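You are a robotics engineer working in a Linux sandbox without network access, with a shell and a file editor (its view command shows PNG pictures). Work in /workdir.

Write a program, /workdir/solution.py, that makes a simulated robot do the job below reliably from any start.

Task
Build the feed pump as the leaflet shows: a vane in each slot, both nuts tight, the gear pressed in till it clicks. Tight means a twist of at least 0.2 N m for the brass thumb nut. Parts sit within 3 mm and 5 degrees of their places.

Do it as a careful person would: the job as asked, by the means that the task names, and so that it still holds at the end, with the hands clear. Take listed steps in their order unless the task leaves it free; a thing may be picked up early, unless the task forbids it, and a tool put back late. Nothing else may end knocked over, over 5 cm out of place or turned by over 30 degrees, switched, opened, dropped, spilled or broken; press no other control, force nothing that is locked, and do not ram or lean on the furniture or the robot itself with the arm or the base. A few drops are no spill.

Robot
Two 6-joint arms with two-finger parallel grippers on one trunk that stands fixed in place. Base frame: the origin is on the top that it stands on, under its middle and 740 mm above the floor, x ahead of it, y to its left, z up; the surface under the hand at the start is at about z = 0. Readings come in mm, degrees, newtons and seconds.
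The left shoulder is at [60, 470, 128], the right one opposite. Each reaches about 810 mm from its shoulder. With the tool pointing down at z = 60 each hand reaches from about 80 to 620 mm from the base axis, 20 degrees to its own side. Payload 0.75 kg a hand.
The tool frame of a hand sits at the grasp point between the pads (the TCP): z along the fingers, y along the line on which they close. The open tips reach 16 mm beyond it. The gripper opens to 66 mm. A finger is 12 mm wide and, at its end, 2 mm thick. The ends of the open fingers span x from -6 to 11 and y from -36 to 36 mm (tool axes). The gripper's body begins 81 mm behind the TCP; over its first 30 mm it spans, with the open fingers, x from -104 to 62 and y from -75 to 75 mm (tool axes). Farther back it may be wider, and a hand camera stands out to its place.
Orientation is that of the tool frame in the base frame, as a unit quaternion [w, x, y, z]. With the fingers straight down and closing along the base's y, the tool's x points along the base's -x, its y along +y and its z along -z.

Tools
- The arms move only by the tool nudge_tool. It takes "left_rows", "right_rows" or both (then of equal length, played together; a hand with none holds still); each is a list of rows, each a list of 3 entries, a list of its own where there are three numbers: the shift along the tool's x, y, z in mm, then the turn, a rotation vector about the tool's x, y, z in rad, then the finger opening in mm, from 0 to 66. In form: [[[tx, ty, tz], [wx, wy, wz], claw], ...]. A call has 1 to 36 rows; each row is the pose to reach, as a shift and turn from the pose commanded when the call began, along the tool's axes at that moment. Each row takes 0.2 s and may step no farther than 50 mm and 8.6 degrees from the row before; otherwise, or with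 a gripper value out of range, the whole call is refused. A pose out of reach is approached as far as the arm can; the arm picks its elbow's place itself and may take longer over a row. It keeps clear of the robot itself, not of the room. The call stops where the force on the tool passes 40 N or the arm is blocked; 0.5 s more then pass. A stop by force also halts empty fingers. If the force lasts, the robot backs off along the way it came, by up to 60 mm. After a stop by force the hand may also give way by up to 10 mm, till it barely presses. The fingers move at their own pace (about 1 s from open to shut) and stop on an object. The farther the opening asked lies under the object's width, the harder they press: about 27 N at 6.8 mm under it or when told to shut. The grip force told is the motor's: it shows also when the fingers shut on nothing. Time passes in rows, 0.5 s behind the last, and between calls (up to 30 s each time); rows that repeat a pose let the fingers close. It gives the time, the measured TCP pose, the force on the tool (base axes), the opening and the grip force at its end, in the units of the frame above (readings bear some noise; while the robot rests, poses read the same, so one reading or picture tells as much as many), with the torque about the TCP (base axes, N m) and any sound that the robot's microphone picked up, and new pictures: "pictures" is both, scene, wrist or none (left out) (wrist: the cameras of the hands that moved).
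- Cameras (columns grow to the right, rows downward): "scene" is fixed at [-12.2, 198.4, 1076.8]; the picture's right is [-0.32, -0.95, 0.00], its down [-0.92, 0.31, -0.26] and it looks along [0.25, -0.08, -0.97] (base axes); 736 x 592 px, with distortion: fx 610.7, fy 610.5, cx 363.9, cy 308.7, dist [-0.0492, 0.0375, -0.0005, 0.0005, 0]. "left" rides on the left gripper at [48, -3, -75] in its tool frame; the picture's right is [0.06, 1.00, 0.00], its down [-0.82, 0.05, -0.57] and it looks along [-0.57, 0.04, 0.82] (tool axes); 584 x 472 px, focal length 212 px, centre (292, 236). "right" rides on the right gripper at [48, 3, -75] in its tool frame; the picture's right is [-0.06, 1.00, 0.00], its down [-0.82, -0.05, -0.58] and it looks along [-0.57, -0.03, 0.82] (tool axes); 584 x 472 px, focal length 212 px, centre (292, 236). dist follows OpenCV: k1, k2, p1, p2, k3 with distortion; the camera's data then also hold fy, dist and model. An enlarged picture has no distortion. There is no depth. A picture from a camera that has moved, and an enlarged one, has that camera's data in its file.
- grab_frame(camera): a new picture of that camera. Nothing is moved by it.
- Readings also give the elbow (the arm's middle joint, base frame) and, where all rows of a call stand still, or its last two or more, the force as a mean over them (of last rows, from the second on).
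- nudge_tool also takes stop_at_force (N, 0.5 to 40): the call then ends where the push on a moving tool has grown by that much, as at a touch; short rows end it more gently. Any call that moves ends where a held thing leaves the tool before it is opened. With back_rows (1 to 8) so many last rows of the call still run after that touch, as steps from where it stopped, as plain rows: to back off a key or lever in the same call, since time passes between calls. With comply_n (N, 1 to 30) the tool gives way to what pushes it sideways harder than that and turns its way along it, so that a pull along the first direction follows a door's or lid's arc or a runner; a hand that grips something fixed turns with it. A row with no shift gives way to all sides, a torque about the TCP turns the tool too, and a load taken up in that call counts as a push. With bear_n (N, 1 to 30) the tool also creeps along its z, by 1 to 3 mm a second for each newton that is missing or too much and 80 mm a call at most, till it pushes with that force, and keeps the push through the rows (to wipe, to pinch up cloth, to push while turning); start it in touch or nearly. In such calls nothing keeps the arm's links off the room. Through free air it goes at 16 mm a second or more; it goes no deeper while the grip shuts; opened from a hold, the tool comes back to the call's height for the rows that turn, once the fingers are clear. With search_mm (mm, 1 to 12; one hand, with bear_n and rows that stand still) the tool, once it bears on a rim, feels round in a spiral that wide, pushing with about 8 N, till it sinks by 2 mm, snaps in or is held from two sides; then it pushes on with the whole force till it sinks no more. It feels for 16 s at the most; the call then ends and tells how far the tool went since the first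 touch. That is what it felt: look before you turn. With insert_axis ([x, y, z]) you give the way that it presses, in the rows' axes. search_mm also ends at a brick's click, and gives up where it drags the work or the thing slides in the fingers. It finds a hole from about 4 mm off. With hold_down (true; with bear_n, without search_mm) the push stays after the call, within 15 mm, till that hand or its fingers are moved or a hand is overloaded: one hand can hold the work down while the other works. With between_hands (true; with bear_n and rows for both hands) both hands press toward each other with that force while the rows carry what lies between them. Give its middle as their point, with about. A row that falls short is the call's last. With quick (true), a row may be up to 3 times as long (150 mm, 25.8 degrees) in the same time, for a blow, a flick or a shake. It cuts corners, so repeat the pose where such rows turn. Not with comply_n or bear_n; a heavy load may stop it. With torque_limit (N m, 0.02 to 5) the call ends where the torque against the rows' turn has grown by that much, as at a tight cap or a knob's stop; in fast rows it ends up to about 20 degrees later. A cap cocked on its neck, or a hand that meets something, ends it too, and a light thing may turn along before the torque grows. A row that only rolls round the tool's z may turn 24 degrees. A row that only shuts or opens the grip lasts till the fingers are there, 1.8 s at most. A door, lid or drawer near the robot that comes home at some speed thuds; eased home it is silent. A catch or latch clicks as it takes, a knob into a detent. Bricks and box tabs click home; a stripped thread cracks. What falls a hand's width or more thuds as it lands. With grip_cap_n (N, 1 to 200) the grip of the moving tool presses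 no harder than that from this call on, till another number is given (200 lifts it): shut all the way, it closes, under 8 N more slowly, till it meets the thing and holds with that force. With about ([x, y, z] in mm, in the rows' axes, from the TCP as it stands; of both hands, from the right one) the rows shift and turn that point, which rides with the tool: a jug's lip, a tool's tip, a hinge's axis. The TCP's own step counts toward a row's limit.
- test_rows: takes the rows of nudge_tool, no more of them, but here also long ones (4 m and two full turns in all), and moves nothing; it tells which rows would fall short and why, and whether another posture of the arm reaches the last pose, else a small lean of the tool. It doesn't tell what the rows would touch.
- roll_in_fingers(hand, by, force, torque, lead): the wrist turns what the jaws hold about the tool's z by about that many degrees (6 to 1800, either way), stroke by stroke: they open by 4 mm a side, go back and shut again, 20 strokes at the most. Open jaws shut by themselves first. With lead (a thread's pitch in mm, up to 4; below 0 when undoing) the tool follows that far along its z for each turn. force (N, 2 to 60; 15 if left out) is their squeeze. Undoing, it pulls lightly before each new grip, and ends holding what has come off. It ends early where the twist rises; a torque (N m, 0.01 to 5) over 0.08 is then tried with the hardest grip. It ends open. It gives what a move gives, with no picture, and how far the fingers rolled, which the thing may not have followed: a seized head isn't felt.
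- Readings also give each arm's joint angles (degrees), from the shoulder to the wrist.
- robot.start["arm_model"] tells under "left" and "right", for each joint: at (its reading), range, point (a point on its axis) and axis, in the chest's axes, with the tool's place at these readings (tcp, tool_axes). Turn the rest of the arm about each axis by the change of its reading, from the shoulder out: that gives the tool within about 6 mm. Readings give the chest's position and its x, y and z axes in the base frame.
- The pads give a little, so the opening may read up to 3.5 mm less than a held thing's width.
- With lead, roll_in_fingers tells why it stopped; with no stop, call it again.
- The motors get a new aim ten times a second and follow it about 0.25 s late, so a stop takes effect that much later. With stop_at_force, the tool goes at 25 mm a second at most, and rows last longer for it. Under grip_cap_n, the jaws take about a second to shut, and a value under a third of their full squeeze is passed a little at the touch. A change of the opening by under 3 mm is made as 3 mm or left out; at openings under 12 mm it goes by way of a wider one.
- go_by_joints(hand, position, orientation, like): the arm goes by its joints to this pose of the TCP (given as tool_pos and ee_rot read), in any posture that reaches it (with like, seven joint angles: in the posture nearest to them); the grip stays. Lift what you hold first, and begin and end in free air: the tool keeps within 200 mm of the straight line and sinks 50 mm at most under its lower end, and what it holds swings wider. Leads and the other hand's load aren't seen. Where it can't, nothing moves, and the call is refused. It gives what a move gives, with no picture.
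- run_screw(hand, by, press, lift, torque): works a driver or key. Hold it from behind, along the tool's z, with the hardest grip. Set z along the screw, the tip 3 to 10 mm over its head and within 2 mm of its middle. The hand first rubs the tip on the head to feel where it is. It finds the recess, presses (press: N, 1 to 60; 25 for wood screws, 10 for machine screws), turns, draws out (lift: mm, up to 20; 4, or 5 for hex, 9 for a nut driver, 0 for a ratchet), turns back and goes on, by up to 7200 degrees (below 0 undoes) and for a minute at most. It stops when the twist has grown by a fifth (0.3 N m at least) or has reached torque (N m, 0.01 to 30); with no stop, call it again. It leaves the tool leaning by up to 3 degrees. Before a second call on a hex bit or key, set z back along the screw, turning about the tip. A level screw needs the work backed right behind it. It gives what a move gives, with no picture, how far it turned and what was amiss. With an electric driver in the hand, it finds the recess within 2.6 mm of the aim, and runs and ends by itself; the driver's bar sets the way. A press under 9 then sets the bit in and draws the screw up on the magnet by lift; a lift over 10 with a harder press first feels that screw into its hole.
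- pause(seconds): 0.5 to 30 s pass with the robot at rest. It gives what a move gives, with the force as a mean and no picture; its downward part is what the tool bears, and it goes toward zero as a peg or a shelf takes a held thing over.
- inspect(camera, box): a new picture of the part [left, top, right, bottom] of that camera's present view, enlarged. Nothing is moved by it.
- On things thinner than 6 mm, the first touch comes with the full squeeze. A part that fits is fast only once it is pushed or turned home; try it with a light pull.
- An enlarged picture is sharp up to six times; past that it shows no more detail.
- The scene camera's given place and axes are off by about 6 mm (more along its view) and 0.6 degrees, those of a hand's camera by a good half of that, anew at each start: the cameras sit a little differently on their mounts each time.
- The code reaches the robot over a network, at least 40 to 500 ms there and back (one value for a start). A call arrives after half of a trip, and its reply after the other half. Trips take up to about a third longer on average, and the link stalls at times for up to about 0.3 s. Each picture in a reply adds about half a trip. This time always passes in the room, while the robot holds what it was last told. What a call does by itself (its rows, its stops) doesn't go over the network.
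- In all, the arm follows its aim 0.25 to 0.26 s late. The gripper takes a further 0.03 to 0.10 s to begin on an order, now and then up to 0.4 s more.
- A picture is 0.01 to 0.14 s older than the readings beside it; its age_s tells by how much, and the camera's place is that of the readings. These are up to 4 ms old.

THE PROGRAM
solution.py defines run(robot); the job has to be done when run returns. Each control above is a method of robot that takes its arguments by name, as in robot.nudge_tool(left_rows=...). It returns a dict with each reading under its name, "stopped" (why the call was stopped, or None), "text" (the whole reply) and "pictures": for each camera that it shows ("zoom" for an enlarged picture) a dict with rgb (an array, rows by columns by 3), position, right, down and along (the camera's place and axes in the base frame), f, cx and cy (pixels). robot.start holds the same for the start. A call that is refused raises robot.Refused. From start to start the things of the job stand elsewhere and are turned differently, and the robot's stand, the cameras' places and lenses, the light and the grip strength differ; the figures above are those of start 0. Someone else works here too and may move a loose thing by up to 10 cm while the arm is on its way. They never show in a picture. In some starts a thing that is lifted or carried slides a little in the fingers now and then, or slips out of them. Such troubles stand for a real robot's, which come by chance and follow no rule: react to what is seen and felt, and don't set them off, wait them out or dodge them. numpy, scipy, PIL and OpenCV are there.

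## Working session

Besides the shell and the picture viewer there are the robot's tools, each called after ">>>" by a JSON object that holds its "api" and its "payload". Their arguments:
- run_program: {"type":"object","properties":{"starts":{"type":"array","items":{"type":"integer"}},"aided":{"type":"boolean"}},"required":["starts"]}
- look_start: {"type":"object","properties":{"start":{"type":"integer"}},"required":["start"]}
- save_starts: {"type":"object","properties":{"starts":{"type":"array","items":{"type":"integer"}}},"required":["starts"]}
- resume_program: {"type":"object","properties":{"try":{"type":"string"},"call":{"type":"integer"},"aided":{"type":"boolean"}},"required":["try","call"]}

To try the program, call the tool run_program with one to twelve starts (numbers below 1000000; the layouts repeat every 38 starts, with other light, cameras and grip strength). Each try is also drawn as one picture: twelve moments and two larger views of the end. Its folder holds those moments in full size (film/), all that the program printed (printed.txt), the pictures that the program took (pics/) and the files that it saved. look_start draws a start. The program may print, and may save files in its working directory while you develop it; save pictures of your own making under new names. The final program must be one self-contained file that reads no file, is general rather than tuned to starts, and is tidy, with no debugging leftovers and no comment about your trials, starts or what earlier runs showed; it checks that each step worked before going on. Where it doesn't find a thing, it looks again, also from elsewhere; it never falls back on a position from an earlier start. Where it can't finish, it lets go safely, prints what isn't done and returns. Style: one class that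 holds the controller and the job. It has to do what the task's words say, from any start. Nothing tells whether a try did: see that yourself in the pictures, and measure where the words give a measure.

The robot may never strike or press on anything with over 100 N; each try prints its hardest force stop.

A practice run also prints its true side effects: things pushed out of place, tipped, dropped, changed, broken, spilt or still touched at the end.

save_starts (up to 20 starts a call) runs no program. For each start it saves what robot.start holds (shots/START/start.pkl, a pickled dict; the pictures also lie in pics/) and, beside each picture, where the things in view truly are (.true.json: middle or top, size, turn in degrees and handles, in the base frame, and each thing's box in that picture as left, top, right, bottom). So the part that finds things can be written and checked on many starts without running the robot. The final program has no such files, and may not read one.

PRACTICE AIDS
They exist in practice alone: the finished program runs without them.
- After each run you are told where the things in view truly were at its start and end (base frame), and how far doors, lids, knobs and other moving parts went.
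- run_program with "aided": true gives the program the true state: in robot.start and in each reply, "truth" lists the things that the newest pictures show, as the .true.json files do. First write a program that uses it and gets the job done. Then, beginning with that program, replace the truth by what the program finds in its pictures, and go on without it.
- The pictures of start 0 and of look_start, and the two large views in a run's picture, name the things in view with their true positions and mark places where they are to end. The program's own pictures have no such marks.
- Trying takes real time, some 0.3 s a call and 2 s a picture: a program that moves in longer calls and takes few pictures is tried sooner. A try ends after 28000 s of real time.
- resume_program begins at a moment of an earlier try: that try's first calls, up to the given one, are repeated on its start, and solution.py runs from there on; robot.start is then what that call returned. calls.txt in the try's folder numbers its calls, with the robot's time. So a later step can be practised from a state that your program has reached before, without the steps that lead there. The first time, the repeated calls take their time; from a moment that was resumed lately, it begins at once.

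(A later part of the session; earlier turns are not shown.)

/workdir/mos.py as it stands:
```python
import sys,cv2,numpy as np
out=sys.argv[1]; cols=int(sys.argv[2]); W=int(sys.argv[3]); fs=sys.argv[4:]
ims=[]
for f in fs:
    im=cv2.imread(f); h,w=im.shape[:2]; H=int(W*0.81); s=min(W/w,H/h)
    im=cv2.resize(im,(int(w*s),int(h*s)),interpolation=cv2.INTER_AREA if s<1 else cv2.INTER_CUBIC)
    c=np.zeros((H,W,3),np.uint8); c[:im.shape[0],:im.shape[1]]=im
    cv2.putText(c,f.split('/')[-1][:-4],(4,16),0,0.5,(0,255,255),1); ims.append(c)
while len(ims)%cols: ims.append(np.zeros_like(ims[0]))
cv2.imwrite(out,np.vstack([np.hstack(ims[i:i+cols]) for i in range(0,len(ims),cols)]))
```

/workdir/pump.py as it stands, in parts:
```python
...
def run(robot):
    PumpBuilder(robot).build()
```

>>> {"api": "run_program", "payload": {"starts": [207,208,209,210,211,212,213,214,215,216,217,218]}}

```text
start 207: the program ran to its end; ended at 1140 s after 619 calls; force stops 0; side effects: none; picture: runs/046_start207/film.png
truly, at the start (base frame, mm): feed pump block middle [190.0, 36.0, 41.0], turned 103.0 degrees; bronze wear plate middle [412.0, 308.0, 15.0], turned -75.0 degrees; pump liner middle [280.0, 281.0, 10.0], turned -93.0 degrees; pump rotor middle [290.0, 96.0, 20.0], turned -53.0 degrees; pump vane middle [417.0, 141.0, 10.0], turned -153.0 degrees; pump vane middle [375.0, 128.0, 10.0], turned -139.0 degrees; pump vane middle [280.0, -213.0, 10.0], turned 129.0 degrees; pump vane middle [418.0, 97.0, 10.0], turned 66.0 degrees; pump cover middle [124.0, 221.0, 5.0], turned 147.0 degrees; brass thumb nut middle [328.0, 15.0, 8.0], turned -3.0 degrees; brass thumb nut middle [67.0, -58.0, 8.0], turned 71.0 degrees; drive gear middle [301.0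, 175.0, 21.0], turned -28.0 degrees; shaft rack middle [370.0, -100.0, 13.0], turned -90.0 degrees; vane rack middle [290.0, -100.0, 6.0], turned -90.0 degrees; plate rest middle [412.0, 308.0, 6.0], turned -75.0 degrees; leaflet middle [613.0, 183.0, 133.0], turned -100.0 degrees
truly, at the end (base frame, mm): feed pump block middle [190.0, 35.0, 41.0], turned 103.0 degrees; bronze wear plate middle [190.0, 34.0, 35.0], turned 103.0 degrees; pump liner middle [190.0, 34.0, 47.0], turned -77.0 degrees; pump rotor middle [191.0, 32.0, 37.0], turned 14.0 degrees; pump vane middle [187.0, 46.0, 47.0], turned 103.0 degrees; pump vane middle [175.0, 28.0, 47.0], turned 16.0 degrees; pump vane middle [194.0, 16.0, 47.0], turned 104.0 degrees; pump cover middle [190.0, 34.0, 62.0], turned 103.0 degrees; brass thumb nut middle [198.0, -1.0, 74.0], turned -36.0 degrees; brass thumb nut middle [181.0, 71.0, 74.0], turned -138.0 degrees; drive gear middle [191.0, 32.0, 64.0], turned -57.0 degrees; scrap tray middle [275.0, -515.0, 13.0], turned -90.0 degrees; sooty nozzle middle [275.0, -700.0, 121.0], turned -90.0 degrees; leaflet middle [569.0, -700.0, 133.0], turned -90.0 degrees; plate rest middle [412.0, 308.0, 6.0], turned -75.0 degrees
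Setback: the nut slipped out
The pump is built.

start 208: the program ran to its end; ended at 1234 s after 643 calls; force stops 0; side effects: none; picture: runs/046_start208/film.png
truly, at the start (base frame, mm): feed pump block middle [271.0, 39.0, 41.0], turned 74.0 degrees; bronze wear plate middle [407.0, 199.0, 15.0], turned -73.0 degrees; pump liner middle [286.0, 263.0, 10.0], turned -33.0 degrees; pump rotor middle [76.0, -163.0, 20.0], turned -123.0 degrees; pump vane middle [247.0, -88.0, 10.0], turned 41.0 degrees; pump vane middle [388.0, 84.0, 10.0], turned 103.0 degrees; pump vane middle [361.0, -3.0, 10.0], turned 104.0 degrees; pump vane middle [483.0, -33.0, 10.0], turned -7.0 degrees; pump cover middle [145.0, 296.0, 5.0], turned 132.0 degrees; brass thumb nut middle [344.0, -321.0, 8.0], turned -51.0 degrees; brass thumb nut middle [397.0, 23.0, 8.0], turned 10.0 degrees; drive gear middle [144.0, -138.0, 21.0], turned -78.0 degrees; shaft rack middle [370.0, -150.0, 13.0], turned -90.0 degrees; vane rack middle [290.0, -150.0, 6.0], turned -90.0 degrees; plate rest middle [407.0, 199.0, 6.0], turned -73.0 degrees; leaflet middle [619.0, 118.0, 133.0], turned -85.0 degrees
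truly, at the end (base frame, mm): feed pump block middle [271.0, 39.0, 41.0], turned 74.0 degrees; bronze wear plate middle [271.0, 40.0, 35.0], turned 74.0 degrees; pump liner middle [270.0, 39.0, 47.0], turned -106.0 degrees; pump vane middle [255.0, 41.0, 47.0], turned 164.0 degrees; pump vane middle [266.0, 22.0, 47.0], turned 74.0 degrees; pump vane middle [274.0, 51.0, 47.0], turned 75.0 degrees; pump vane middle [286.0, 32.0, 47.0], turned -17.0 degrees; pump cover middle [270.0, 39.0, 62.0], turned 74.0 degrees; brass thumb nut middle [260.0, 4.0, 74.0], turned -33.0 degrees; brass thumb nut middle [281.0, 75.0, 74.0], turned -78.0 degrees; drive gear middle [269.0, 37.0, 64.0], turned -87.0 degrees; scrap tray middle [275.0, -565.0, 13.0], turned -90.0 degrees; vane rack middle [290.0, -150.0, 6.0], turned -90.0 degrees; shaft rack middle [370.0, -150.0, 13.0], turned -90.0 degrees
The pump is built.

start 209: the program ran to its end; ended at 1332 s after 767 calls; force stops 0; side effects: none; picture: runs/046_start209/film.png
truly, at the start (base frame, mm): feed pump block middle [332.0, 38.0, 41.0], turned 124.0 degrees; bronze wear plate middle [459.0, 225.0, 15.0], turned -105.0 degrees; pump liner middle [288.0, 291.0, 10.0], turned -117.0 degrees; pump rotor middle [148.0, -3.0, 20.0], turned -94.0 degrees; pump vane middle [179.0, -58.0, 10.0], turned -61.0 degrees; pump vane middle [442.0, 105.0, 10.0], turned -72.0 degrees; pump vane middle [472.0, -73.0, 10.0], turned -135.0 degrees; pump vane middle [431.0, 19.0, 10.0], turned 147.0 degrees; pump cover middle [121.0, 308.0, 5.0], turned 55.0 degrees; brass thumb nut middle [137.0, -291.0, 8.0], turned 170.0 degrees; brass thumb nut middle [261.0, -320.0, 8.0], turned 21.0 degrees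; drive gear middle [448.0, -127.0, 21.0], turned 49.0 degrees; shaft rack middle [370.0, -150.0, 13.0], turned -90.0 degrees; vane rack middle [290.0, -150.0, 6.0], turned -90.0 degrees; plate rest middle [459.0, 225.0, 6.0], turned -105.0 degrees; leaflet middle [627.0, 36.0, 133.0], turned -94.0 degrees
truly, at the end (base frame, mm): feed pump block middle [332.0, 38.0, 41.0], turned 123.0 degrees; bronze wear plate middle [332.0, 38.0, 35.0], turned 123.0 degrees; pump liner middle [331.0, 38.0, 47.0], turned -57.0 degrees; pump rotor middle [333.0, 36.0, 37.0], turned -59.0 degrees; pump vane middle [341.0, 23.0, 47.0], turned -60.0 degrees; pump vane middle [325.0, 49.0, 47.0], turned -59.0 degrees; pump vane middle [347.0, 43.0, 47.0], turned -149.0 degrees; pump vane middle [320.0, 28.0, 47.0], turned 30.0 degrees; pump cover middle [332.0, 38.0, 62.0], turned 123.0 degrees; brass thumb nut middle [352.0, 7.0, 74.0], turned 134.0 degrees; brass thumb nut middle [312.0, 69.0, 74.0], turned -64.0 degrees; drive gear middle [333.0, 36.0, 64.0], turned 113.0 degrees; scrap tray middle [275.0, -565.0, 13.0], turned -90.0 degrees; vane rack middle [290.0, -150.0, 6.0], turned -90.0 degrees; shaft rack middle [370.0, -150.0, 13.0], turned -90.0 degrees
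Setback: the liner slipped out
Setback: the rotor is not where it was
Setback: the rotor is not where it was
The pump is built.

start 210: the program ran to its end; ended at 1252 s after 610 calls; force stops 0; side effects: none; picture: runs/046_start210/film.png
truly, at the start (base frame, mm): feed pump block middle [196.0, 80.0, 41.0], turned 55.0 degrees; bronze wear plate middle [300.0, 260.0, 15.0], turned -98.0 degrees; pump liner middle [346.0, 96.0, 10.0], turned -177.0 degrees; pump rotor middle [490.0, -134.0, 20.0], turned 55.0 degrees; pump vane middle [167.0, -112.0, 10.0], turned 109.0 degrees; pump vane middle [363.0, -2.0, 10.0], turned -88.0 degrees; pump vane middle [305.0, -36.0, 10.0], turned 50.0 degrees; pump vane middle [99.0, -80.0, 10.0], turned -92.0 degrees; pump cover middle [60.0, 256.0, 5.0], turned 87.0 degrees; brass thumb nut middle [228.0, -51.0, 8.0], turned -166.0 degrees; brass thumb nut middle [425.0, -310.0, 8.0], turned -166.0 degrees; drive gear middle [27.0, -178.0, 21.0], turned 12.0 degrees; shaft rack middle [370.0, -150.0, 13.0], turned -90.0 degrees; vane rack middle [290.0, -150.0, 6.0], turned -90.0 degrees; plate rest middle [300.0, 260.0, 6.0], turned -98.0 degrees; leaflet middle [589.0, 148.0, 133.0], turned -80.0 degrees
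truly, at the end (base frame, mm): feed pump block middle [196.0, 80.0, 41.0], turned 54.0 degrees; bronze wear plate middle [196.0, 79.0, 35.0], turned 54.0 degrees; pump liner middle [195.0, 80.0, 47.0], turned 54.0 degrees; pump vane middle [180.0, 87.0, 47.0], turned 143.0 degrees; pump vane middle [207.0, 68.0, 47.0], turned -36.0 degrees; pump cover middle [196.0, 80.0, 62.0], turned 54.0 degrees; brass thumb nut middle [217.0, 110.0, 74.0], turned 111.0 degrees; brass thumb nut middle [174.0, 50.0, 74.0], turned 167.0 degrees; drive gear middle [194.0, 77.0, 64.0], turned -175.0 degrees; scrap tray middle [275.0, -565.0, 13.0], turned -90.0 degrees; vane rack middle [290.0, -150.0, 6.0], turned -90.0 degrees; shaft rack middle [370.0, -150.0, 13.0], turned -90.0 degrees; plate rest middle [300.0, 260.0, 6.0], turned -98.0 degrees
The pump is built.

start 211: the program ran to its end; ended at 1338 s after 794 calls; force stops 0; side effects: none; picture: runs/046_start211/film.png
truly, at the start (base frame, mm): feed pump block middle [248.0, 341.0, 41.0], turned 52.0 degrees; bronze wear plate middle [429.0, 390.0, 15.0], turned -122.0 degrees; pump liner middle [401.0, 252.0, 10.0], turned -58.0 degrees; pump rotor middle [159.0, -10.0, 20.0], turned 69.0 degrees; pump vane middle [358.0, -84.0, 10.0], turned -79.0 degrees; pump vane middle [331.0, -114.0, 10.0], turned 75.0 degrees; pump vane middle [460.0, 122.0, 10.0], turned -31.0 degrees; pump cover middle [314.0, 536.0, 5.0], turned 150.0 degrees; brass thumb nut middle [119.0, 146.0, 8.0], turned 74.0 degrees; brass thumb nut middle [41.0, 153.0, 8.0], turned -67.0 degrees; drive gear middle [225.0, -44.0, 21.0], turned -142.0 degrees; sooty nozzle middle [275.0, -550.0, 121.0], turned -90.0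 degrees; leaflet middle [569.0, -550.0, 133.0], turned -90.0 degrees; scrap tray middle [275.0, -365.0, 13.0], turned -90.0 degrees; new nozzle middle [275.0, -700.0, 27.0], turned -90.0 degrees; plate rest middle [429.0, 390.0, 6.0], turned -122.0 degrees
truly, at the end (base frame, mm): feed pump block middle [247.0, 341.0, 41.0], turned 52.0 degrees; bronze wear plate middle [247.0, 341.0, 35.0], turned 52.0 degrees; pump liner middle [247.0, 341.0, 47.0], turned 52.0 degrees; pump vane middle [233.0, 349.0, 47.0], turned 139.0 degrees; pump vane middle [255.0, 350.0, 47.0], turned -130.0 degrees; pump vane middle [258.0, 328.0, 47.0], turned -40.0 degrees; pump cover middle [248.0, 341.0, 62.0], turned 52.0 degrees; brass thumb nut middle [270.0, 370.0, 74.0], turned -59.0 degrees; brass thumb nut middle [225.0, 312.0, 74.0], turned -77.0 degrees; drive gear middle [246.0, 339.0, 64.0], turned 30.0 degrees; sooty nozzle middle [275.0, -550.0, 121.0], turned -90.0 degrees; scrap tray middle [275.0, -365.0, 13.0], turned -90.0 degrees; leaflet middle [569.0, -550.0, 133.0], turned -90.0 degrees; new nozzle middle [275.0, -700.0, 27.0], turned -90.0 degrees; plate rest middle [429.0, 390.0, 6.0], turned -122.0 degrees
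Setback: the nut slipped out
The pump is built.

start 212: the program ran to its end; ended at 1341 s after 699 calls; force stops 0; side effects: none; picture: runs/046_start212/film.png
truly, at the start (base frame, mm): feed pump block middle [361.0, 130.0, 41.0], turned 175.0 degrees; bronze wear plate middle [378.0, 253.0, 15.0], turned -82.0 degrees; pump liner middle [271.0, 314.0, 10.0], turned 11.0 degrees; pump rotor middle [331.0, 33.0, 20.0], turned -40.0 degrees; pump vane middle [212.0, -102.0, 10.0], turned 176.0 degrees; pump vane middle [211.0, 96.0, 10.0], turned 52.0 degrees; pump vane middle [233.0, -153.0, 10.0], turned -17.0 degrees; pump vane middle [229.0, 2.0, 10.0], turned 103.0 degrees; pump cover middle [113.0, -56.0, 5.0], turned -44.0 degrees; brass thumb nut middle [240.0, -35.0, 8.0], turned -80.0 degrees; brass thumb nut middle [331.0, -270.0, 8.0], turned 81.0 degrees; drive gear middle [196.0, -212.0, 21.0], turned 142.0 degrees; shaft rack middle [370.0, -150.0, 13.0], turned -90.0 degrees; vane rack middle [290.0, -150.0, 6.0], turned -90.0 degrees; plate rest middle [378.0, 253.0, 6.0], turned -82.0 degrees; leaflet middle [615.0, 38.0, 133.0], turned -102.0 degrees
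truly, at the end (base frame, mm): feed pump block middle [361.0, 130.0, 41.0], turned 175.0 degrees; bronze wear plate middle [360.0, 130.0, 35.0], turned 174.0 degrees; pump liner middle [361.0, 131.0, 47.0], turned -6.0 degrees; pump rotor middle [363.0, 131.0, 37.0], turned -6.0 degrees; pump cover middle [360.0, 131.0, 62.0], turned 174.0 degrees; brass thumb nut middle [397.0, 127.0, 74.0], turned -71.0 degrees; brass thumb nut middle [324.0, 134.0, 74.0], turned 55.0 degrees; drive gear middle [363.0, 130.0, 64.0], turned 165.0 degrees; scrap tray middle [275.0, -565.0, 13.0], turned -90.0 degrees; vane rack middle [290.0, -150.0, 6.0], turned -90.0 degrees; shaft rack middle [370.0, -150.0, 13.0], turned -90.0 degrees
Setback: the cover slipped out
The pump is built.

start 213: the program ran to its end; ended at 1299 s after 668 calls; force stops 0; side effects: none; picture: runs/046_start213/film.png
truly, at the start (base frame, mm): feed pump block middle [334.0, 86.0, 41.0], turned -95.0 degrees; bronze wear plate middle [334.0, 245.0, 15.0], turned -88.0 degrees; pump liner middle [201.0, 343.0, 10.0], turned 31.0 degrees; pump rotor middle [439.0, -216.0, 20.0], turned -77.0 degrees; pump vane middle [132.0, -92.0, 10.0], turned 0.0 degrees; pump vane middle [431.0, -23.0, 10.0], turned 135.0 degrees; pump vane middle [250.0, -46.0, 10.0], turned -11.0 degrees; pump vane middle [436.0, 6.0, 10.0], turned 16.0 degrees; pump cover middle [93.0, 112.0, 5.0], turned -141.0 degrees; brass thumb nut middle [254.0, 172.0, 8.0], turned 82.0 degrees; brass thumb nut middle [217.0, -107.0, 8.0], turned 70.0 degrees; drive gear middle [438.0, 158.0, 21.0], turned 68.0 degrees; shaft rack middle [370.0, -150.0, 13.0], turned -90.0 degrees; plate rest middle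 [334.0, 245.0, 6.0], turned -88.0 degrees; vane rack middle [290.0, -150.0, 6.0], turned -90.0 degrees; leaflet middle [617.0, -23.0, 133.0], turned -89.0 degrees
truly, at the end (base frame, mm): feed pump block middle [334.0, 86.0, 41.0], turned -96.0 degrees; bronze wear plate middle [334.0, 86.0, 35.0], turned -96.0 degrees; pump liner middle [334.0, 86.0, 47.0], turned -96.0 degrees; pump vane middle [319.0, 91.0, 47.0], turned 174.0 degrees; pump vane middle [337.0, 104.0, 47.0], turned 84.0 degrees; pump cover middle [334.0, 85.0, 62.0], turned -96.0 degrees; brass thumb nut middle [331.0, 49.0, 74.0], turned -6.0 degrees; brass thumb nut middle [338.0, 123.0, 74.0], turned 10.0 degrees; drive gear middle [335.0, 89.0, 64.0], turned 67.0 degrees; scrap tray middle [275.0, -565.0, 13.0], turned -90.0 degrees; sooty nozzle middle [275.0, -750.0, 121.0], turned -90.0 degrees; vane rack middle [290.0, -150.0, 6.0], turned -90.0 degrees; shaft rack middle [370.0, -150.0, 13.0], turned -90.0 degrees
Setback: the rotor slipped out
The pump is built.

start 214: the program ran to its end; ended at 1233 s after 740 calls; force stops 0; side effects: none; picture: runs/046_start214/film.png
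truly, at the start (base frame, mm): feed pump block middle [335.0, 131.0, 41.0], turned 127.0 degrees; bronze wear plate middle [360.0, 294.0, 15.0], turned -109.0 degrees; pump liner middle [224.0, 363.0, 10.0], turned -121.0 degrees; pump rotor middle [166.0, -175.0, 20.0], turned 106.0 degrees; pump vane middle [341.0, 0.0, 10.0], turned 142.0 degrees; pump vane middle [214.0, 120.0, 10.0], turned -89.0 degrees; pump vane middle [296.0, 7.0, 10.0], turned 103.0 degrees; pump vane middle [434.0, -161.0, 10.0], turned 58.0 degrees; pump cover middle [151.0, 240.0, 5.0], turned -147.0 degrees; brass thumb nut middle [175.0, 11.0, 8.0], turned -43.0 degrees; brass thumb nut middle [552.0, -112.0, 8.0], turned 116.0 degrees; drive gear middle [116.0, -8.0, 21.0], turned 33.0 degrees; shaft rack middle [370.0, -100.0, 13.0], turned -90.0 degrees; vane rack middle [290.0, -100.0, 6.0], turned -90.0 degrees; plate rest middle [360.0, 294.0, 6.0], turned -109.0 degrees; leaflet middle [561.0, 198.0, 133.0], turned -93.0 degrees
truly, at the end (base frame, mm): feed pump block middle [335.0, 132.0, 41.0], turned 126.0 degrees; bronze wear plate middle [335.0, 131.0, 35.0], turned 126.0 degrees; pump liner middle [336.0, 131.0, 47.0], turned -54.0 degrees; pump vane middle [351.0, 139.0, 47.0], turned -146.0 degrees; pump vane middle [328.0, 142.0, 47.0], turned -55.0 degrees; pump vane middle [346.0, 116.0, 47.0], turned 124.0 degrees; pump vane middle [323.0, 120.0, 47.0], turned -145.0 degrees; pump cover middle [336.0, 131.0, 62.0], turned 126.0 degrees; brass thumb nut middle [357.0, 102.0, 74.0], turned -49.0 degrees; brass thumb nut middle [313.0, 161.0, 74.0], turned 62.0 degrees; drive gear middle [337.0, 129.0, 64.0], turned -23.0 degrees; scrap tray middle [275.0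, -515.0, 13.0], turned -90.0 degrees; sooty nozzle middle [275.0, -700.0, 121.0], turned -90.0 degrees; leaflet middle [569.0, -700.0, 133.0], turned -90.0 degrees; plate rest middle [360.0, 294.0, 6.0], turned -109.0 degrees
The pump is built.

start 215: the program ran to its end; ended at 1148 s after 683 calls; force stops 0; side effects: none; picture: runs/046_start215/film.png
truly, at the start (base frame, mm): feed pump block middle [128.0, 239.0, 41.0], turned 171.0 degrees; bronze wear plate middle [412.0, 187.0, 15.0], turned -96.0 degrees; pump liner middle [231.0, 118.0, 10.0], turned 57.0 degrees; pump rotor middle [247.0, -6.0, 20.0], turned -67.0 degrees; pump vane middle [173.0, -8.0, 10.0], turned 144.0 degrees; pump vane middle [251.0, -185.0, 10.0], turned 120.0 degrees; pump vane middle [318.0, -53.0, 10.0], turned -147.0 degrees; pump vane middle [350.0, -1.0, 10.0], turned -164.0 degrees; pump cover middle [181.0, 351.0, 5.0], turned 26.0 degrees; brass thumb nut middle [354.0, -276.0, 8.0], turned -101.0 degrees; brass thumb nut middle [186.0, -187.0, 8.0], turned -154.0 degrees; drive gear middle [422.0, -41.0, 21.0], turned -94.0 degrees; vane rack middle [290.0, -150.0, 6.0], turned -90.0 degrees; shaft rack middle [370.0, -150.0, 13.0], turned -90.0 degrees; plate rest middle [412.0, 187.0, 6.0], turned -96.0 degrees; leaflet middle [597.0, 135.0, 133.0], turned -86.0 degrees
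truly, at the end (base frame, mm): feed pump block middle [128.0, 239.0, 41.0], turned 171.0 degrees; bronze wear plate middle [128.0, 239.0, 35.0], turned 171.0 degrees; pump liner middle [129.0, 240.0, 47.0], turned 171.0 degrees; pump rotor middle [131.0, 239.0, 37.0], turned -8.0 degrees; pump vane middle [146.0, 236.0, 47.0], turned -11.0 degrees; pump vane middle [133.0, 253.0, 47.0], turned 82.0 degrees; pump cover middle [128.0, 239.0, 62.0], turned 171.0 degrees; brass thumb nut middle [91.0, 245.0, 74.0], turned -72.0 degrees; brass thumb nut middle [165.0, 234.0, 74.0], turned -126.0 degrees; drive gear middle [131.0, 239.0, 64.0], turned -73.0 degrees; scrap tray middle [275.0, -565.0, 13.0], turned -90.0 degrees; vane rack middle [290.0, -150.0, 6.0], turned -90.0 degrees; shaft rack middle [370.0, -150.0, 13.0], turned -90.0 degrees; leaflet middle [569.0, -750.0, 133.0], turned -90.0 degrees
Setback: the cover slipped out
The pump is built.

start 216: the program ran to its end; ended at 1463 s after 739 calls; force stops 0; side effects: none; picture: runs/046_start216/film.png
truly, at the start (base frame, mm): feed pump block middle [192.0, 148.0, 41.0], turned 33.0 degrees; bronze wear plate middle [414.0, 344.0, 15.0], turned -79.0 degrees; pump liner middle [305.0, 303.0, 10.0], turned 117.0 degrees; pump rotor middle [422.0, 144.0, 20.0], turned 94.0 degrees; pump vane middle [285.0, -161.0, 10.0], turned -176.0 degrees; pump vane middle [443.0, -154.0, 10.0], turned 153.0 degrees; pump vane middle [224.0, 32.0, 10.0], turned -94.0 degrees; pump vane middle [199.0, -105.0, 10.0], turned -122.0 degrees; pump cover middle [117.0, 269.0, 5.0], turned -177.0 degrees; brass thumb nut middle [434.0, -65.0, 8.0], turned -136.0 degrees; brass thumb nut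 middle [350.0, 164.0, 8.0], turned -35.0 degrees; drive gear middle [114.0, -51.0, 21.0], turned -147.0 degrees; vane rack middle [290.0, -50.0, 6.0], turned -90.0 degrees; shaft rack middle [370.0, -50.0, 13.0], turned -90.0 degrees; plate rest middle [414.0, 344.0, 6.0], turned -79.0 degrees; leaflet middle [609.0, 131.0, 133.0], turned -99.0 degrees
truly, at the end (base frame, mm): feed pump block middle [192.0, 149.0, 41.0], turned 32.0 degrees; bronze wear plate middle [192.0, 148.0, 35.0], turned 32.0 degrees; pump liner middle [192.0, 148.0, 47.0], turned 32.0 degrees; pump rotor middle [189.0, 147.0, 37.0], turned 30.0 degrees; pump vane middle [176.0, 139.0, 47.0], turned 31.0 degrees; pump cover middle [192.0, 148.0, 62.0], turned 32.0 degrees; brass thumb nut middle [160.0, 129.0, 74.0], turned -72.0 degrees; brass thumb nut middle [223.0, 168.0, 74.0], turned -139.0 degrees; drive gear middle [189.0, 147.0, 64.0], turned -28.0 degrees; sooty nozzle middle [275.0, -650.0, 121.0], turned -90.0 degrees; scrap tray middle [275.0, -465.0, 13.0], turned -90.0 degrees; leaflet middle [569.0, -650.0, 133.0], turned -90.0 degrees; plate rest middle [414.0, 344.0, 6.0], turned -79.0 degrees; new nozzle middle [275.0, -800.0, 27.0], turned -90.0 degrees
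The pump is built.

start 217: the program ran to its end; ended at 1099 s after 629 calls; force stops 0; side effects: none; picture: runs/046_start217/film.png
truly, at the start (base frame, mm): feed pump block middle [163.0, 43.0, 41.0], turned 73.0 degrees; bronze wear plate middle [306.0, 266.0, 15.0], turned -128.0 degrees; pump liner middle [165.0, 217.0, 10.0], turned 16.0 degrees; pump rotor middle [122.0, -175.0, 20.0], turned -45.0 degrees; pump vane middle [83.0, -44.0, 10.0], turned 129.0 degrees; pump vane middle [419.0, -69.0, 10.0], turned -7.0 degrees; pump vane middle [182.0, -141.0, 10.0], turned -76.0 degrees; pump vane middle [288.0, -11.0, 10.0], turned -146.0 degrees; pump cover middle [361.0, 83.0, 5.0], turned -19.0 degrees; brass thumb nut middle [480.0, 95.0, 8.0], turned 173.0 degrees; brass thumb nut middle [304.0, 171.0, 8.0], turned 44.0 degrees; drive gear middle [279.0, 42.0, 21.0], turned -168.0 degrees; shaft rack middle [370.0, -150.0, 13.0], turned -90.0 degrees; vane rack middle [290.0, -150.0, 6.0], turned -90.0 degrees; plate rest middle [306.0, 266.0, 6.0], turned -128.0 degrees; leaflet middle [626.0, 76.0, 133.0], turned -92.0 degrees
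truly, at the end (base frame, mm): feed pump block middle [163.0, 43.0, 41.0], turned 73.0 degrees; bronze wear plate middle [163.0, 42.0, 35.0], turned 73.0 degrees; pump liner middle [163.0, 42.0, 47.0], turned 73.0 degrees; pump vane middle [177.0, 36.0, 47.0], turned 161.0 degrees; pump vane middle [146.0, 44.0, 47.0], turned -17.0 degrees; pump cover middle [163.0, 42.0, 62.0], turned 73.0 degrees; brass thumb nut middle [173.0, 78.0, 74.0], turned -110.0 degrees; brass thumb nut middle [152.0, 8.0, 74.0], turned -76.0 degrees; drive gear middle [162.0, 40.0, 64.0], turned 166.0 degrees; scrap tray middle [275.0, -565.0, 13.0], turned -90.0 degrees; vane rack middle [290.0, -150.0, 6.0], turned -90.0 degrees; shaft rack middle [370.0, -150.0, 13.0], turned -90.0 degrees; plate rest middle [306.0, 266.0, 6.0], turned -128.0 degrees
Setback: the liner is not where it was
The pump is built.

start 218: the program ran to its end; ended at 1087 s after 620 calls; force stops 0; side effects: none; picture: runs/046_start218/film.png
truly, at the start (base frame, mm): feed pump block middle [352.0, 85.0, 41.0], turned 176.0 degrees; bronze wear plate middle [374.0, 332.0, 15.0], turned -77.0 degrees; pump liner middle [151.0, 187.0, 10.0], turned -153.0 degrees; pump rotor middle [219.0, -107.0, 20.0], turned -55.0 degrees; pump vane middle [449.0, -12.0, 10.0], turned 13.0 degrees; pump vane middle [40.0, -68.0, 10.0], turned 128.0 degrees; pump vane middle [306.0, 20.0, 10.0], turned -118.0 degrees; pump vane middle [229.0, -13.0, 10.0], turned 111.0 degrees; pump cover middle [252.0, 422.0, 5.0], turned 134.0 degrees; brass thumb nut middle [90.0, 1.0, 8.0], turned 16.0 degrees; brass thumb nut middle [448.0, -58.0, 8.0], turned 142.0 degrees; drive gear middle [155.0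, 101.0, 21.0], turned -103.0 degrees; shaft rack middle [370.0, -100.0, 13.0], turned -90.0 degrees; vane rack middle [290.0, -100.0, 6.0], turned -90.0 degrees; plate rest middle [374.0, 332.0, 6.0], turned -77.0 degrees; leaflet middle [611.0, 12.0, 133.0], turned -95.0 degrees
truly, at the end (base frame, mm): feed pump block middle [352.0, 85.0, 41.0], turned 175.0 degrees; bronze wear plate middle [352.0, 84.0, 35.0], turned 175.0 degrees; pump liner middle [352.0, 84.0, 47.0], turned -5.0 degrees; pump rotor middle [355.0, 84.0, 37.0], turned -4.0 degrees; pump vane middle [354.0, 69.0, 47.0], turned -95.0 degrees; pump vane middle [370.0, 83.0, 47.0], turned 178.0 degrees; pump cover middle [353.0, 84.0, 62.0], turned 175.0 degrees; brass thumb nut middle [315.0, 88.0, 74.0], turned -163.0 degrees; brass thumb nut middle [389.0, 82.0, 74.0], turned 85.0 degrees; drive gear middle [355.0, 84.0, 64.0], turned -76.0 degrees; scrap tray middle [275.0, -515.0, 13.0], turned -90.0 degrees; sooty nozzle middle [275.0, -700.0, 121.0], turned -90.0 degrees; plate rest middle [374.0, 332.0, 6.0], turned -77.0 degrees; leaflet middle [569.0, -700.0, 133.0], turned -90.0 degrees; vane rack middle [290.0, -100.0, 6.0], turned -90.0 degrees
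The pump is built.
```

View /workdir/runs/046_start209/film.png

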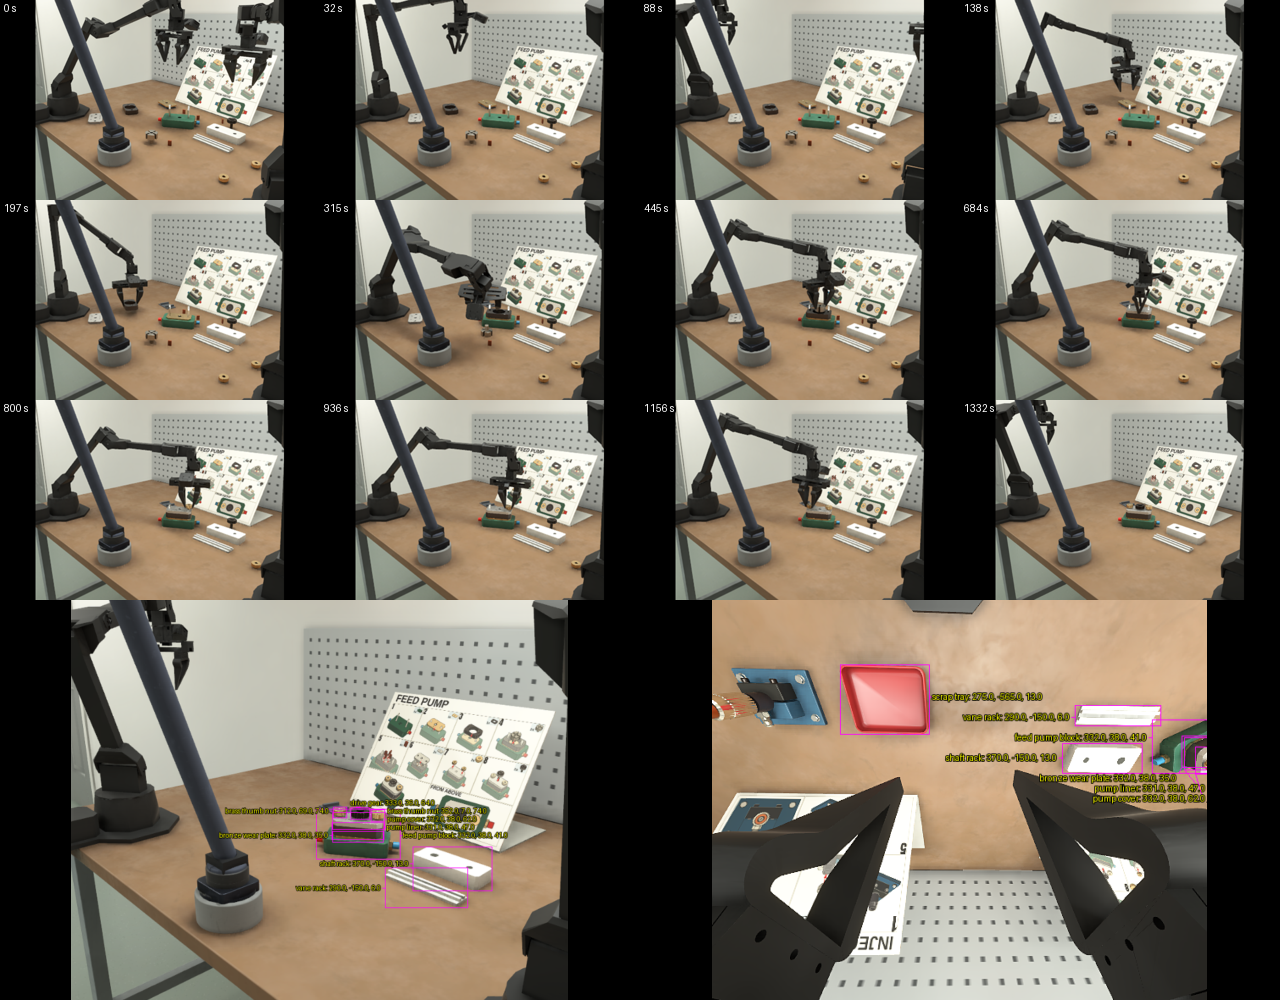

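```bash
cd /workdir; ls runs/046_start209 runs/046_start209/film; ls runs/046_start209/pics | wc -l; head -c 1500 runs/046_start209/calls.txt; ls pics | head; ls dev
```

```text
runs/046_start209:
calls.txt
film
film.png
pics
printed.txt
solution.py

runs/046_start209/film:
00_0s.png
01_32s.png
02_88s.png
03_138s.png
04_197s.png
05_315s.png
06_445s.png
07_684s.png
08_800s.png
09_936s.png
10_1156s.png
11_1332s.png
388
1 0.9 s go_by_joints
2 4.5 s nudge_tool
3 5.3 s go_by_joints
4 10.5 s nudge_tool
5 10.6 s inspect
6 10.9 s inspect
7 15.7 s nudge_tool
8 15.8 s inspect
9 16.8 s inspect
10 17.2 s inspect
11 21.4 s nudge_tool
12 21.4 s inspect
13 22.4 s inspect
14 25.5 s nudge_tool
15 25.6 s inspect
16 26.6 s inspect
17 27.0 s inspect
18 30.1 s nudge_tool
19 30.2 s inspect
20 31.1 s inspect
21 31.9 s inspect
22 32.4 s inspect
23 35.8 s nudge_tool
24 35.8 s inspect
25 39.5 s nudge_tool
26 39.6 s inspect
27 43.1 s nudge_tool
28 43.2 s inspect
29 46.9 s nudge_tool
30 47.0 s inspect
31 50.8 s nudge_tool
32 50.9 s inspect
33 51.8 s inspect
34 52.5 s inspect
35 53.0 s inspect
36 56.5 s nudge_tool
37 56.6 s inspect
38 56.9 s inspect
39 57.5 s inspect
40 61.1 s nudge_tool
41 61.2 s inspect
42 62.0 s inspect
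43 62.5 s inspect
44 67.9 s nudge_tool
45 70.8 s nudge_tool
46 70.8 s inspect
47 71.1 s inspect
48 71.5 s inspect
49 71.8 s inspect
50 75.6 s nudge_tool
51 75.7 s inspect
52 78.6 s nudge_tool
53 78.7 s inspect
54 82.0 s nudge_tool
55 82.1 s inspect
56 85.4 s nudge_tool
57 85.4 s inspect
58 88.3 s nudge_tool
59 88.4 s inspect
60 88.8 s inspect
61 89.0 s inspect
62 92.4 s nudge_tool
63 92.4 s inspect
64 96.3 s nudge_tool
65 96.4 s inspect
66 100.4 s nudge_tool
67 100.4 s inspect
68 104.3 s nudge_tool
69 110.7 s nudge_tool
70 110.8 s inspect
71 116.5 s nudge_tool
72 116.6 s inspect
73 122.3 s nudge_tool
74 122.3 s inspect
75 128.1 s nudge_tool
76 128.1 s inspect
77 133.5 s nudge_tool
78 138.4 s nudge_m.png
stair.png
t.jpg
__pycache__
an1.py
an2.py
an3.py
an4.py
arm0.py
build.sh
bundle.py
calfit.py
dbg.py
drv.py
edit.py
exp_dips.py
exp_drop.py
exp_full.py
exp_mast.py
exp_res.py
exp_stack.py
exp_survey.py
exp_twist.py
exp_wring.py
fit0.py
kin.py
lg.py
mk_held.py
mock.py
mod0.py
names.py
plays.py
plot.py
replay.py
res.py
shapes.py
slips.py
summ.py
sv.py
t_cover.py
t_det.py
t_held.py
t_ident.py
t_mask.py
t_plan.py
tw.py
util.py
```

```bash
cd /workdir && ls runs | head -30; ls runs/001*/ runs/001*/pics runs/002*/ runs/002*/pics | head -70; ls runs/046_start209/pics | sed -n 1,12p
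```

```text
002_start1
004_start1
005_start1
006_start17
007_start1
008_start1
008_start39
009_start1
010_start1
010_start11
010_start30
010_start37
011_start1
011_start39
012_start1
013_start1
013_start21
013_start29
013_start32
014_start1
014_start32
015_start1
015_start32
016_start1
016_start32
017_start1
017_start21
017_start32
018_start1
018_start32
runs/002_start1/:
pics

runs/002_start1/pics:
000_left.json
000_left.png
000_right.json
000_right.png
000_scene.json
000_scene.png
000_left.json
000_left.png
000_right.json
000_right.png
000_scene.json
000_scene.png
007_zoom.json
007_zoom.png
008_zoom.json
008_zoom.png
011_zoom.json
011_zoom.pngls: cannot access 'runs/001*/': No such file or directory
ls: cannot access 'runs/001*/pics': No such file or directory
```

```bash
cd /workdir && ls runs/004_start1 runs/004_start1/pics | head -80; ls runs/005_start1 | head -30; python - <<'E'
import json
print(open('/workdir/runs/046_start209/pics/007_zoom.json').read())
E
```

```text
runs/004_start1:
calls.txt
film
film.png
pics
printed.txt
solution.py

runs/004_start1/pics:
000_left.json
000_left.png
000_right.json
000_right.png
000_scene.json
000_scene.png
001_zoom.json
001_zoom.png
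002_zoom.json
002_zoom.png
003_zoom.json
003_zoom.png
004_zoom.json
004_zoom.png
005_zoom.json
005_zoom.png
006_zoom.json
006_zoom.png
007_zoom.json
007_zoom.png
008_zoom.json
008_zoom.png
009_zoom.json
009_zoom.png
010_zoom.json
010_zoom.png
011_zoom.json
011_zoom.png
calls.txt
film
film.png
log.pkl
pics
printed.txt
solution.py
{"position": [268.6, 504.4, 368.9], "right": [-0.2312, 0.9729, 0.0056], "down": [0.8515, 0.1995, 0.4849], "along": [0.4707, 0.1169, -0.8746], "f": 473.1, "cx": 303.1, "cy": 231.5, "age_s": 0.044}
```

```bash
cd /workdir && python mos.py /tmp/m.png 4 400 runs/004_start1/pics/0{01,02,03,04,05,06,07,08,09,10,11}_zoom.png; cat runs/004_start1/solution.py | head -40
```

```text
import numpy as np, cv2, time
def run(robot):
    print([k for k in dir(robot) if not k.startswith('_')])
    print(robot.start.keys())
    for i,b in enumerate([[340,0,490,120],[440,30,590,150],[490,80,630,200],[310,60,460,190],[400,110,540,240]]):
        t=time.time()
        r=robot.inspect(camera='scene',box=b)
        p=r['pictures']['zoom']
        print(r['text'],time.time()-t,{k:(v if k!='rgb' else v.shape) for k,v in p.items()})
    for b in [[290,250,410,350],[190,220,280,300],[270,170,350,240],[355,195,415,250],[210,330,300,400],[380,250,460,310]]:
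        r=robot.inspect(camera='scene',box=b)
    print(r.keys())
    print(robot.start.get('truth'))
```

View /tmp/m.png

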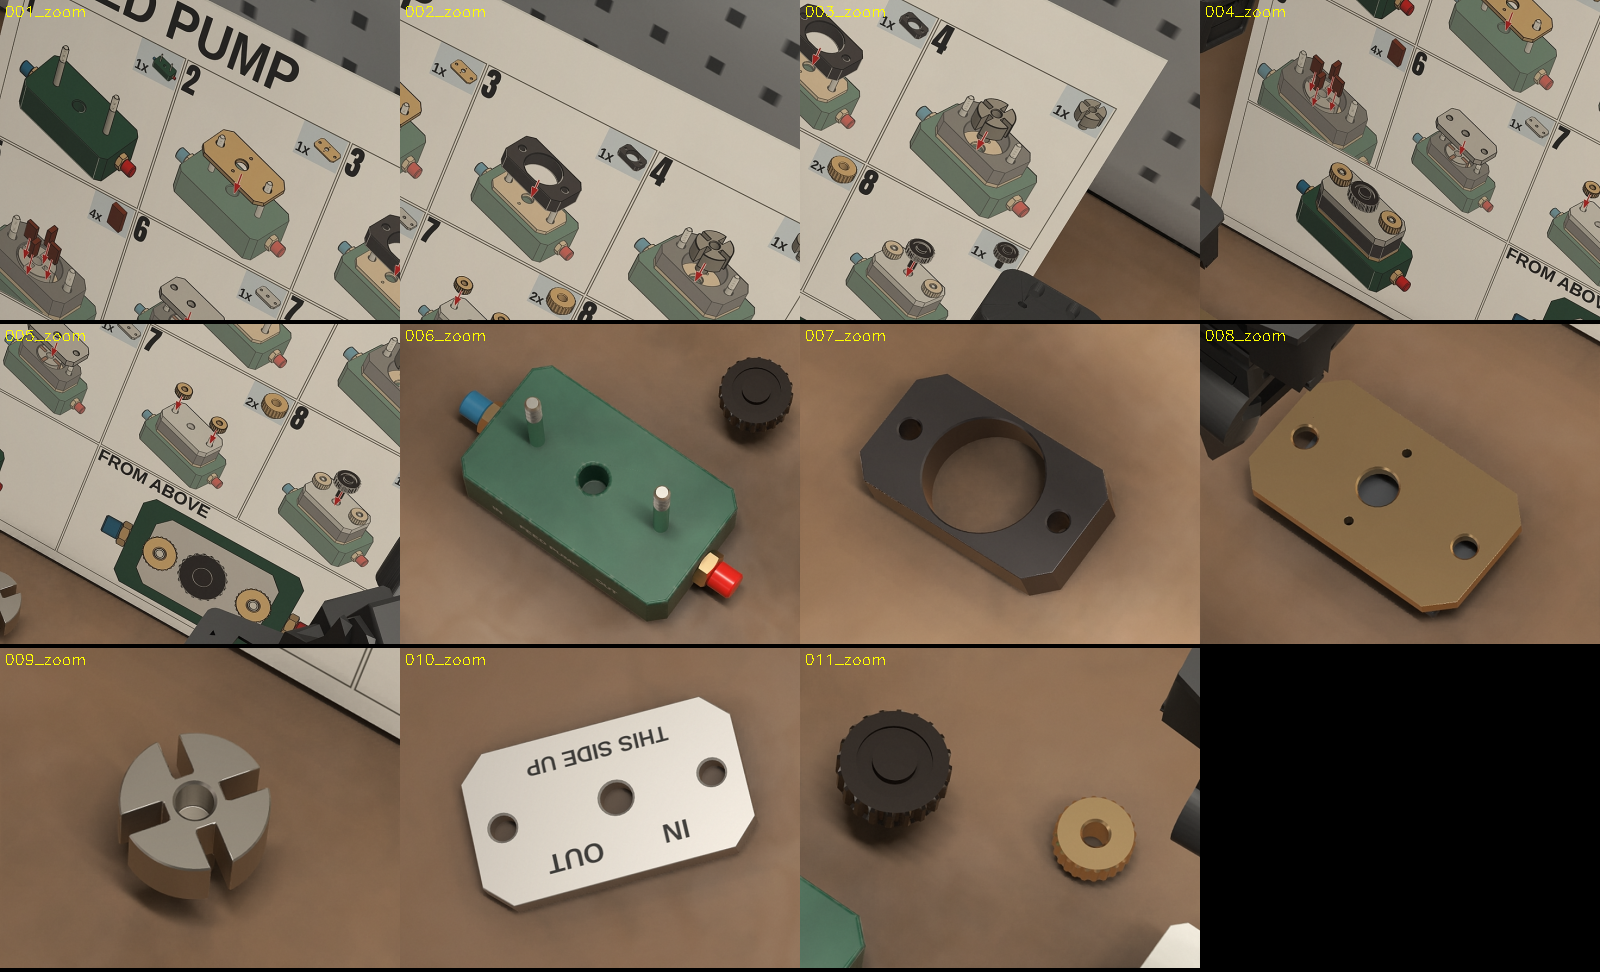

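```bash
cd /workdir && awk '$2>255 && $2<420' runs/046_start209/calls.txt | awk '{printf "%s:%s:%s  ", $1,$2,substr($4,1,1)} END{print ""}'; python - <<'E'
import re,subprocess
calls=[l.split() for l in open('/workdir/runs/046_start209/calls.txt')]
import glob,os
pics=sorted(glob.glob('/workdir/runs/046_start209/pics/*_zoom.png'))
ins=[c for c in calls if c[3]=='inspect']
print(len(pics),len(ins))
sel=[(p,c) for p,c in zip(pics,ins) if 255<float(c[1])<400]
print([(os.path.basename(p)[:3],c[1]) for p,c in sel])
subprocess.run(['python','/workdir/mos.py','/tmp/m.png','6','290']+[p for p,c in sel][:30])
E
```

```text
158:256.7:n  159:256.8:i  160:259.4:n  161:259.5:i  162:259.6:i  163:260.7:g  164:263.2:n  165:264.1:n  166:271.2:n  167:272.1:g  168:276.7:n  169:276.7:i  170:278.4:i  171:279.4:i  172:285.3:n  173:292.2:n  174:292.3:i  175:292.6:i  176:293.7:g  177:295.3:n  178:298.8:n  179:298.9:i  180:300.6:i  181:301.6:i  182:302.5:i  183:314.6:n  184:314.6:i  185:317.5:n  186:317.6:i  187:319.5:n  188:321.3:n  189:323.1:n  190:324.6:n  191:326.0:n  192:327.4:n  193:328.8:n  194:330.2:n  195:331.9:n  196:331.9:i  197:334.0:n  198:340.1:n  199:340.1:i  200:342.1:n  201:343.9:n  202:345.5:n  203:347.1:n  204:348.6:n  205:349.6:n  206:351.0:n  207:353.8:n  208:354.8:n  209:360.0:n  210:360.1:i  211:360.9:i  212:361.7:i  213:372.6:n  214:372.7:i  215:375.4:n  216:375.4:i  217:376.9:n  218:378.7:n  219:380.5:n  220:382.3:n  221:383.7:n  222:385.1:n  223:386.4:n  224:387.8:n  225:389.5:n  226:389.6:i  227:391.7:n  228:397.8:n  229:397.8:i  230:399.8:n  231:401.6:n  232:403.3:n  233:405.1:n  234:406.1:n  235:407.1:n  236:409.9:n  237:410.9:n  238:416.1:n  239:416.2:i  240:417.2:i  241:418.0:i  
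191 191
[('189', '256.8'), ('191', '259.5'), ('192', '259.6'), ('200', '276.7'), ('201', '278.4'), ('203', '279.4'), ('206', '292.3'), ('207', '292.6'), ('212', '298.9'), ('213', '300.6'), ('214', '301.6'), ('215', '302.5'), ('218', '314.6'), ('220', '317.6'), ('231', '331.9'), ('234', '340.1'), ('246', '360.1'), ('247', '360.9'), ('248', '361.7'), ('251', '372.7'), ('253', '375.4'), ('263', '389.6'), ('267', '397.8')]
```

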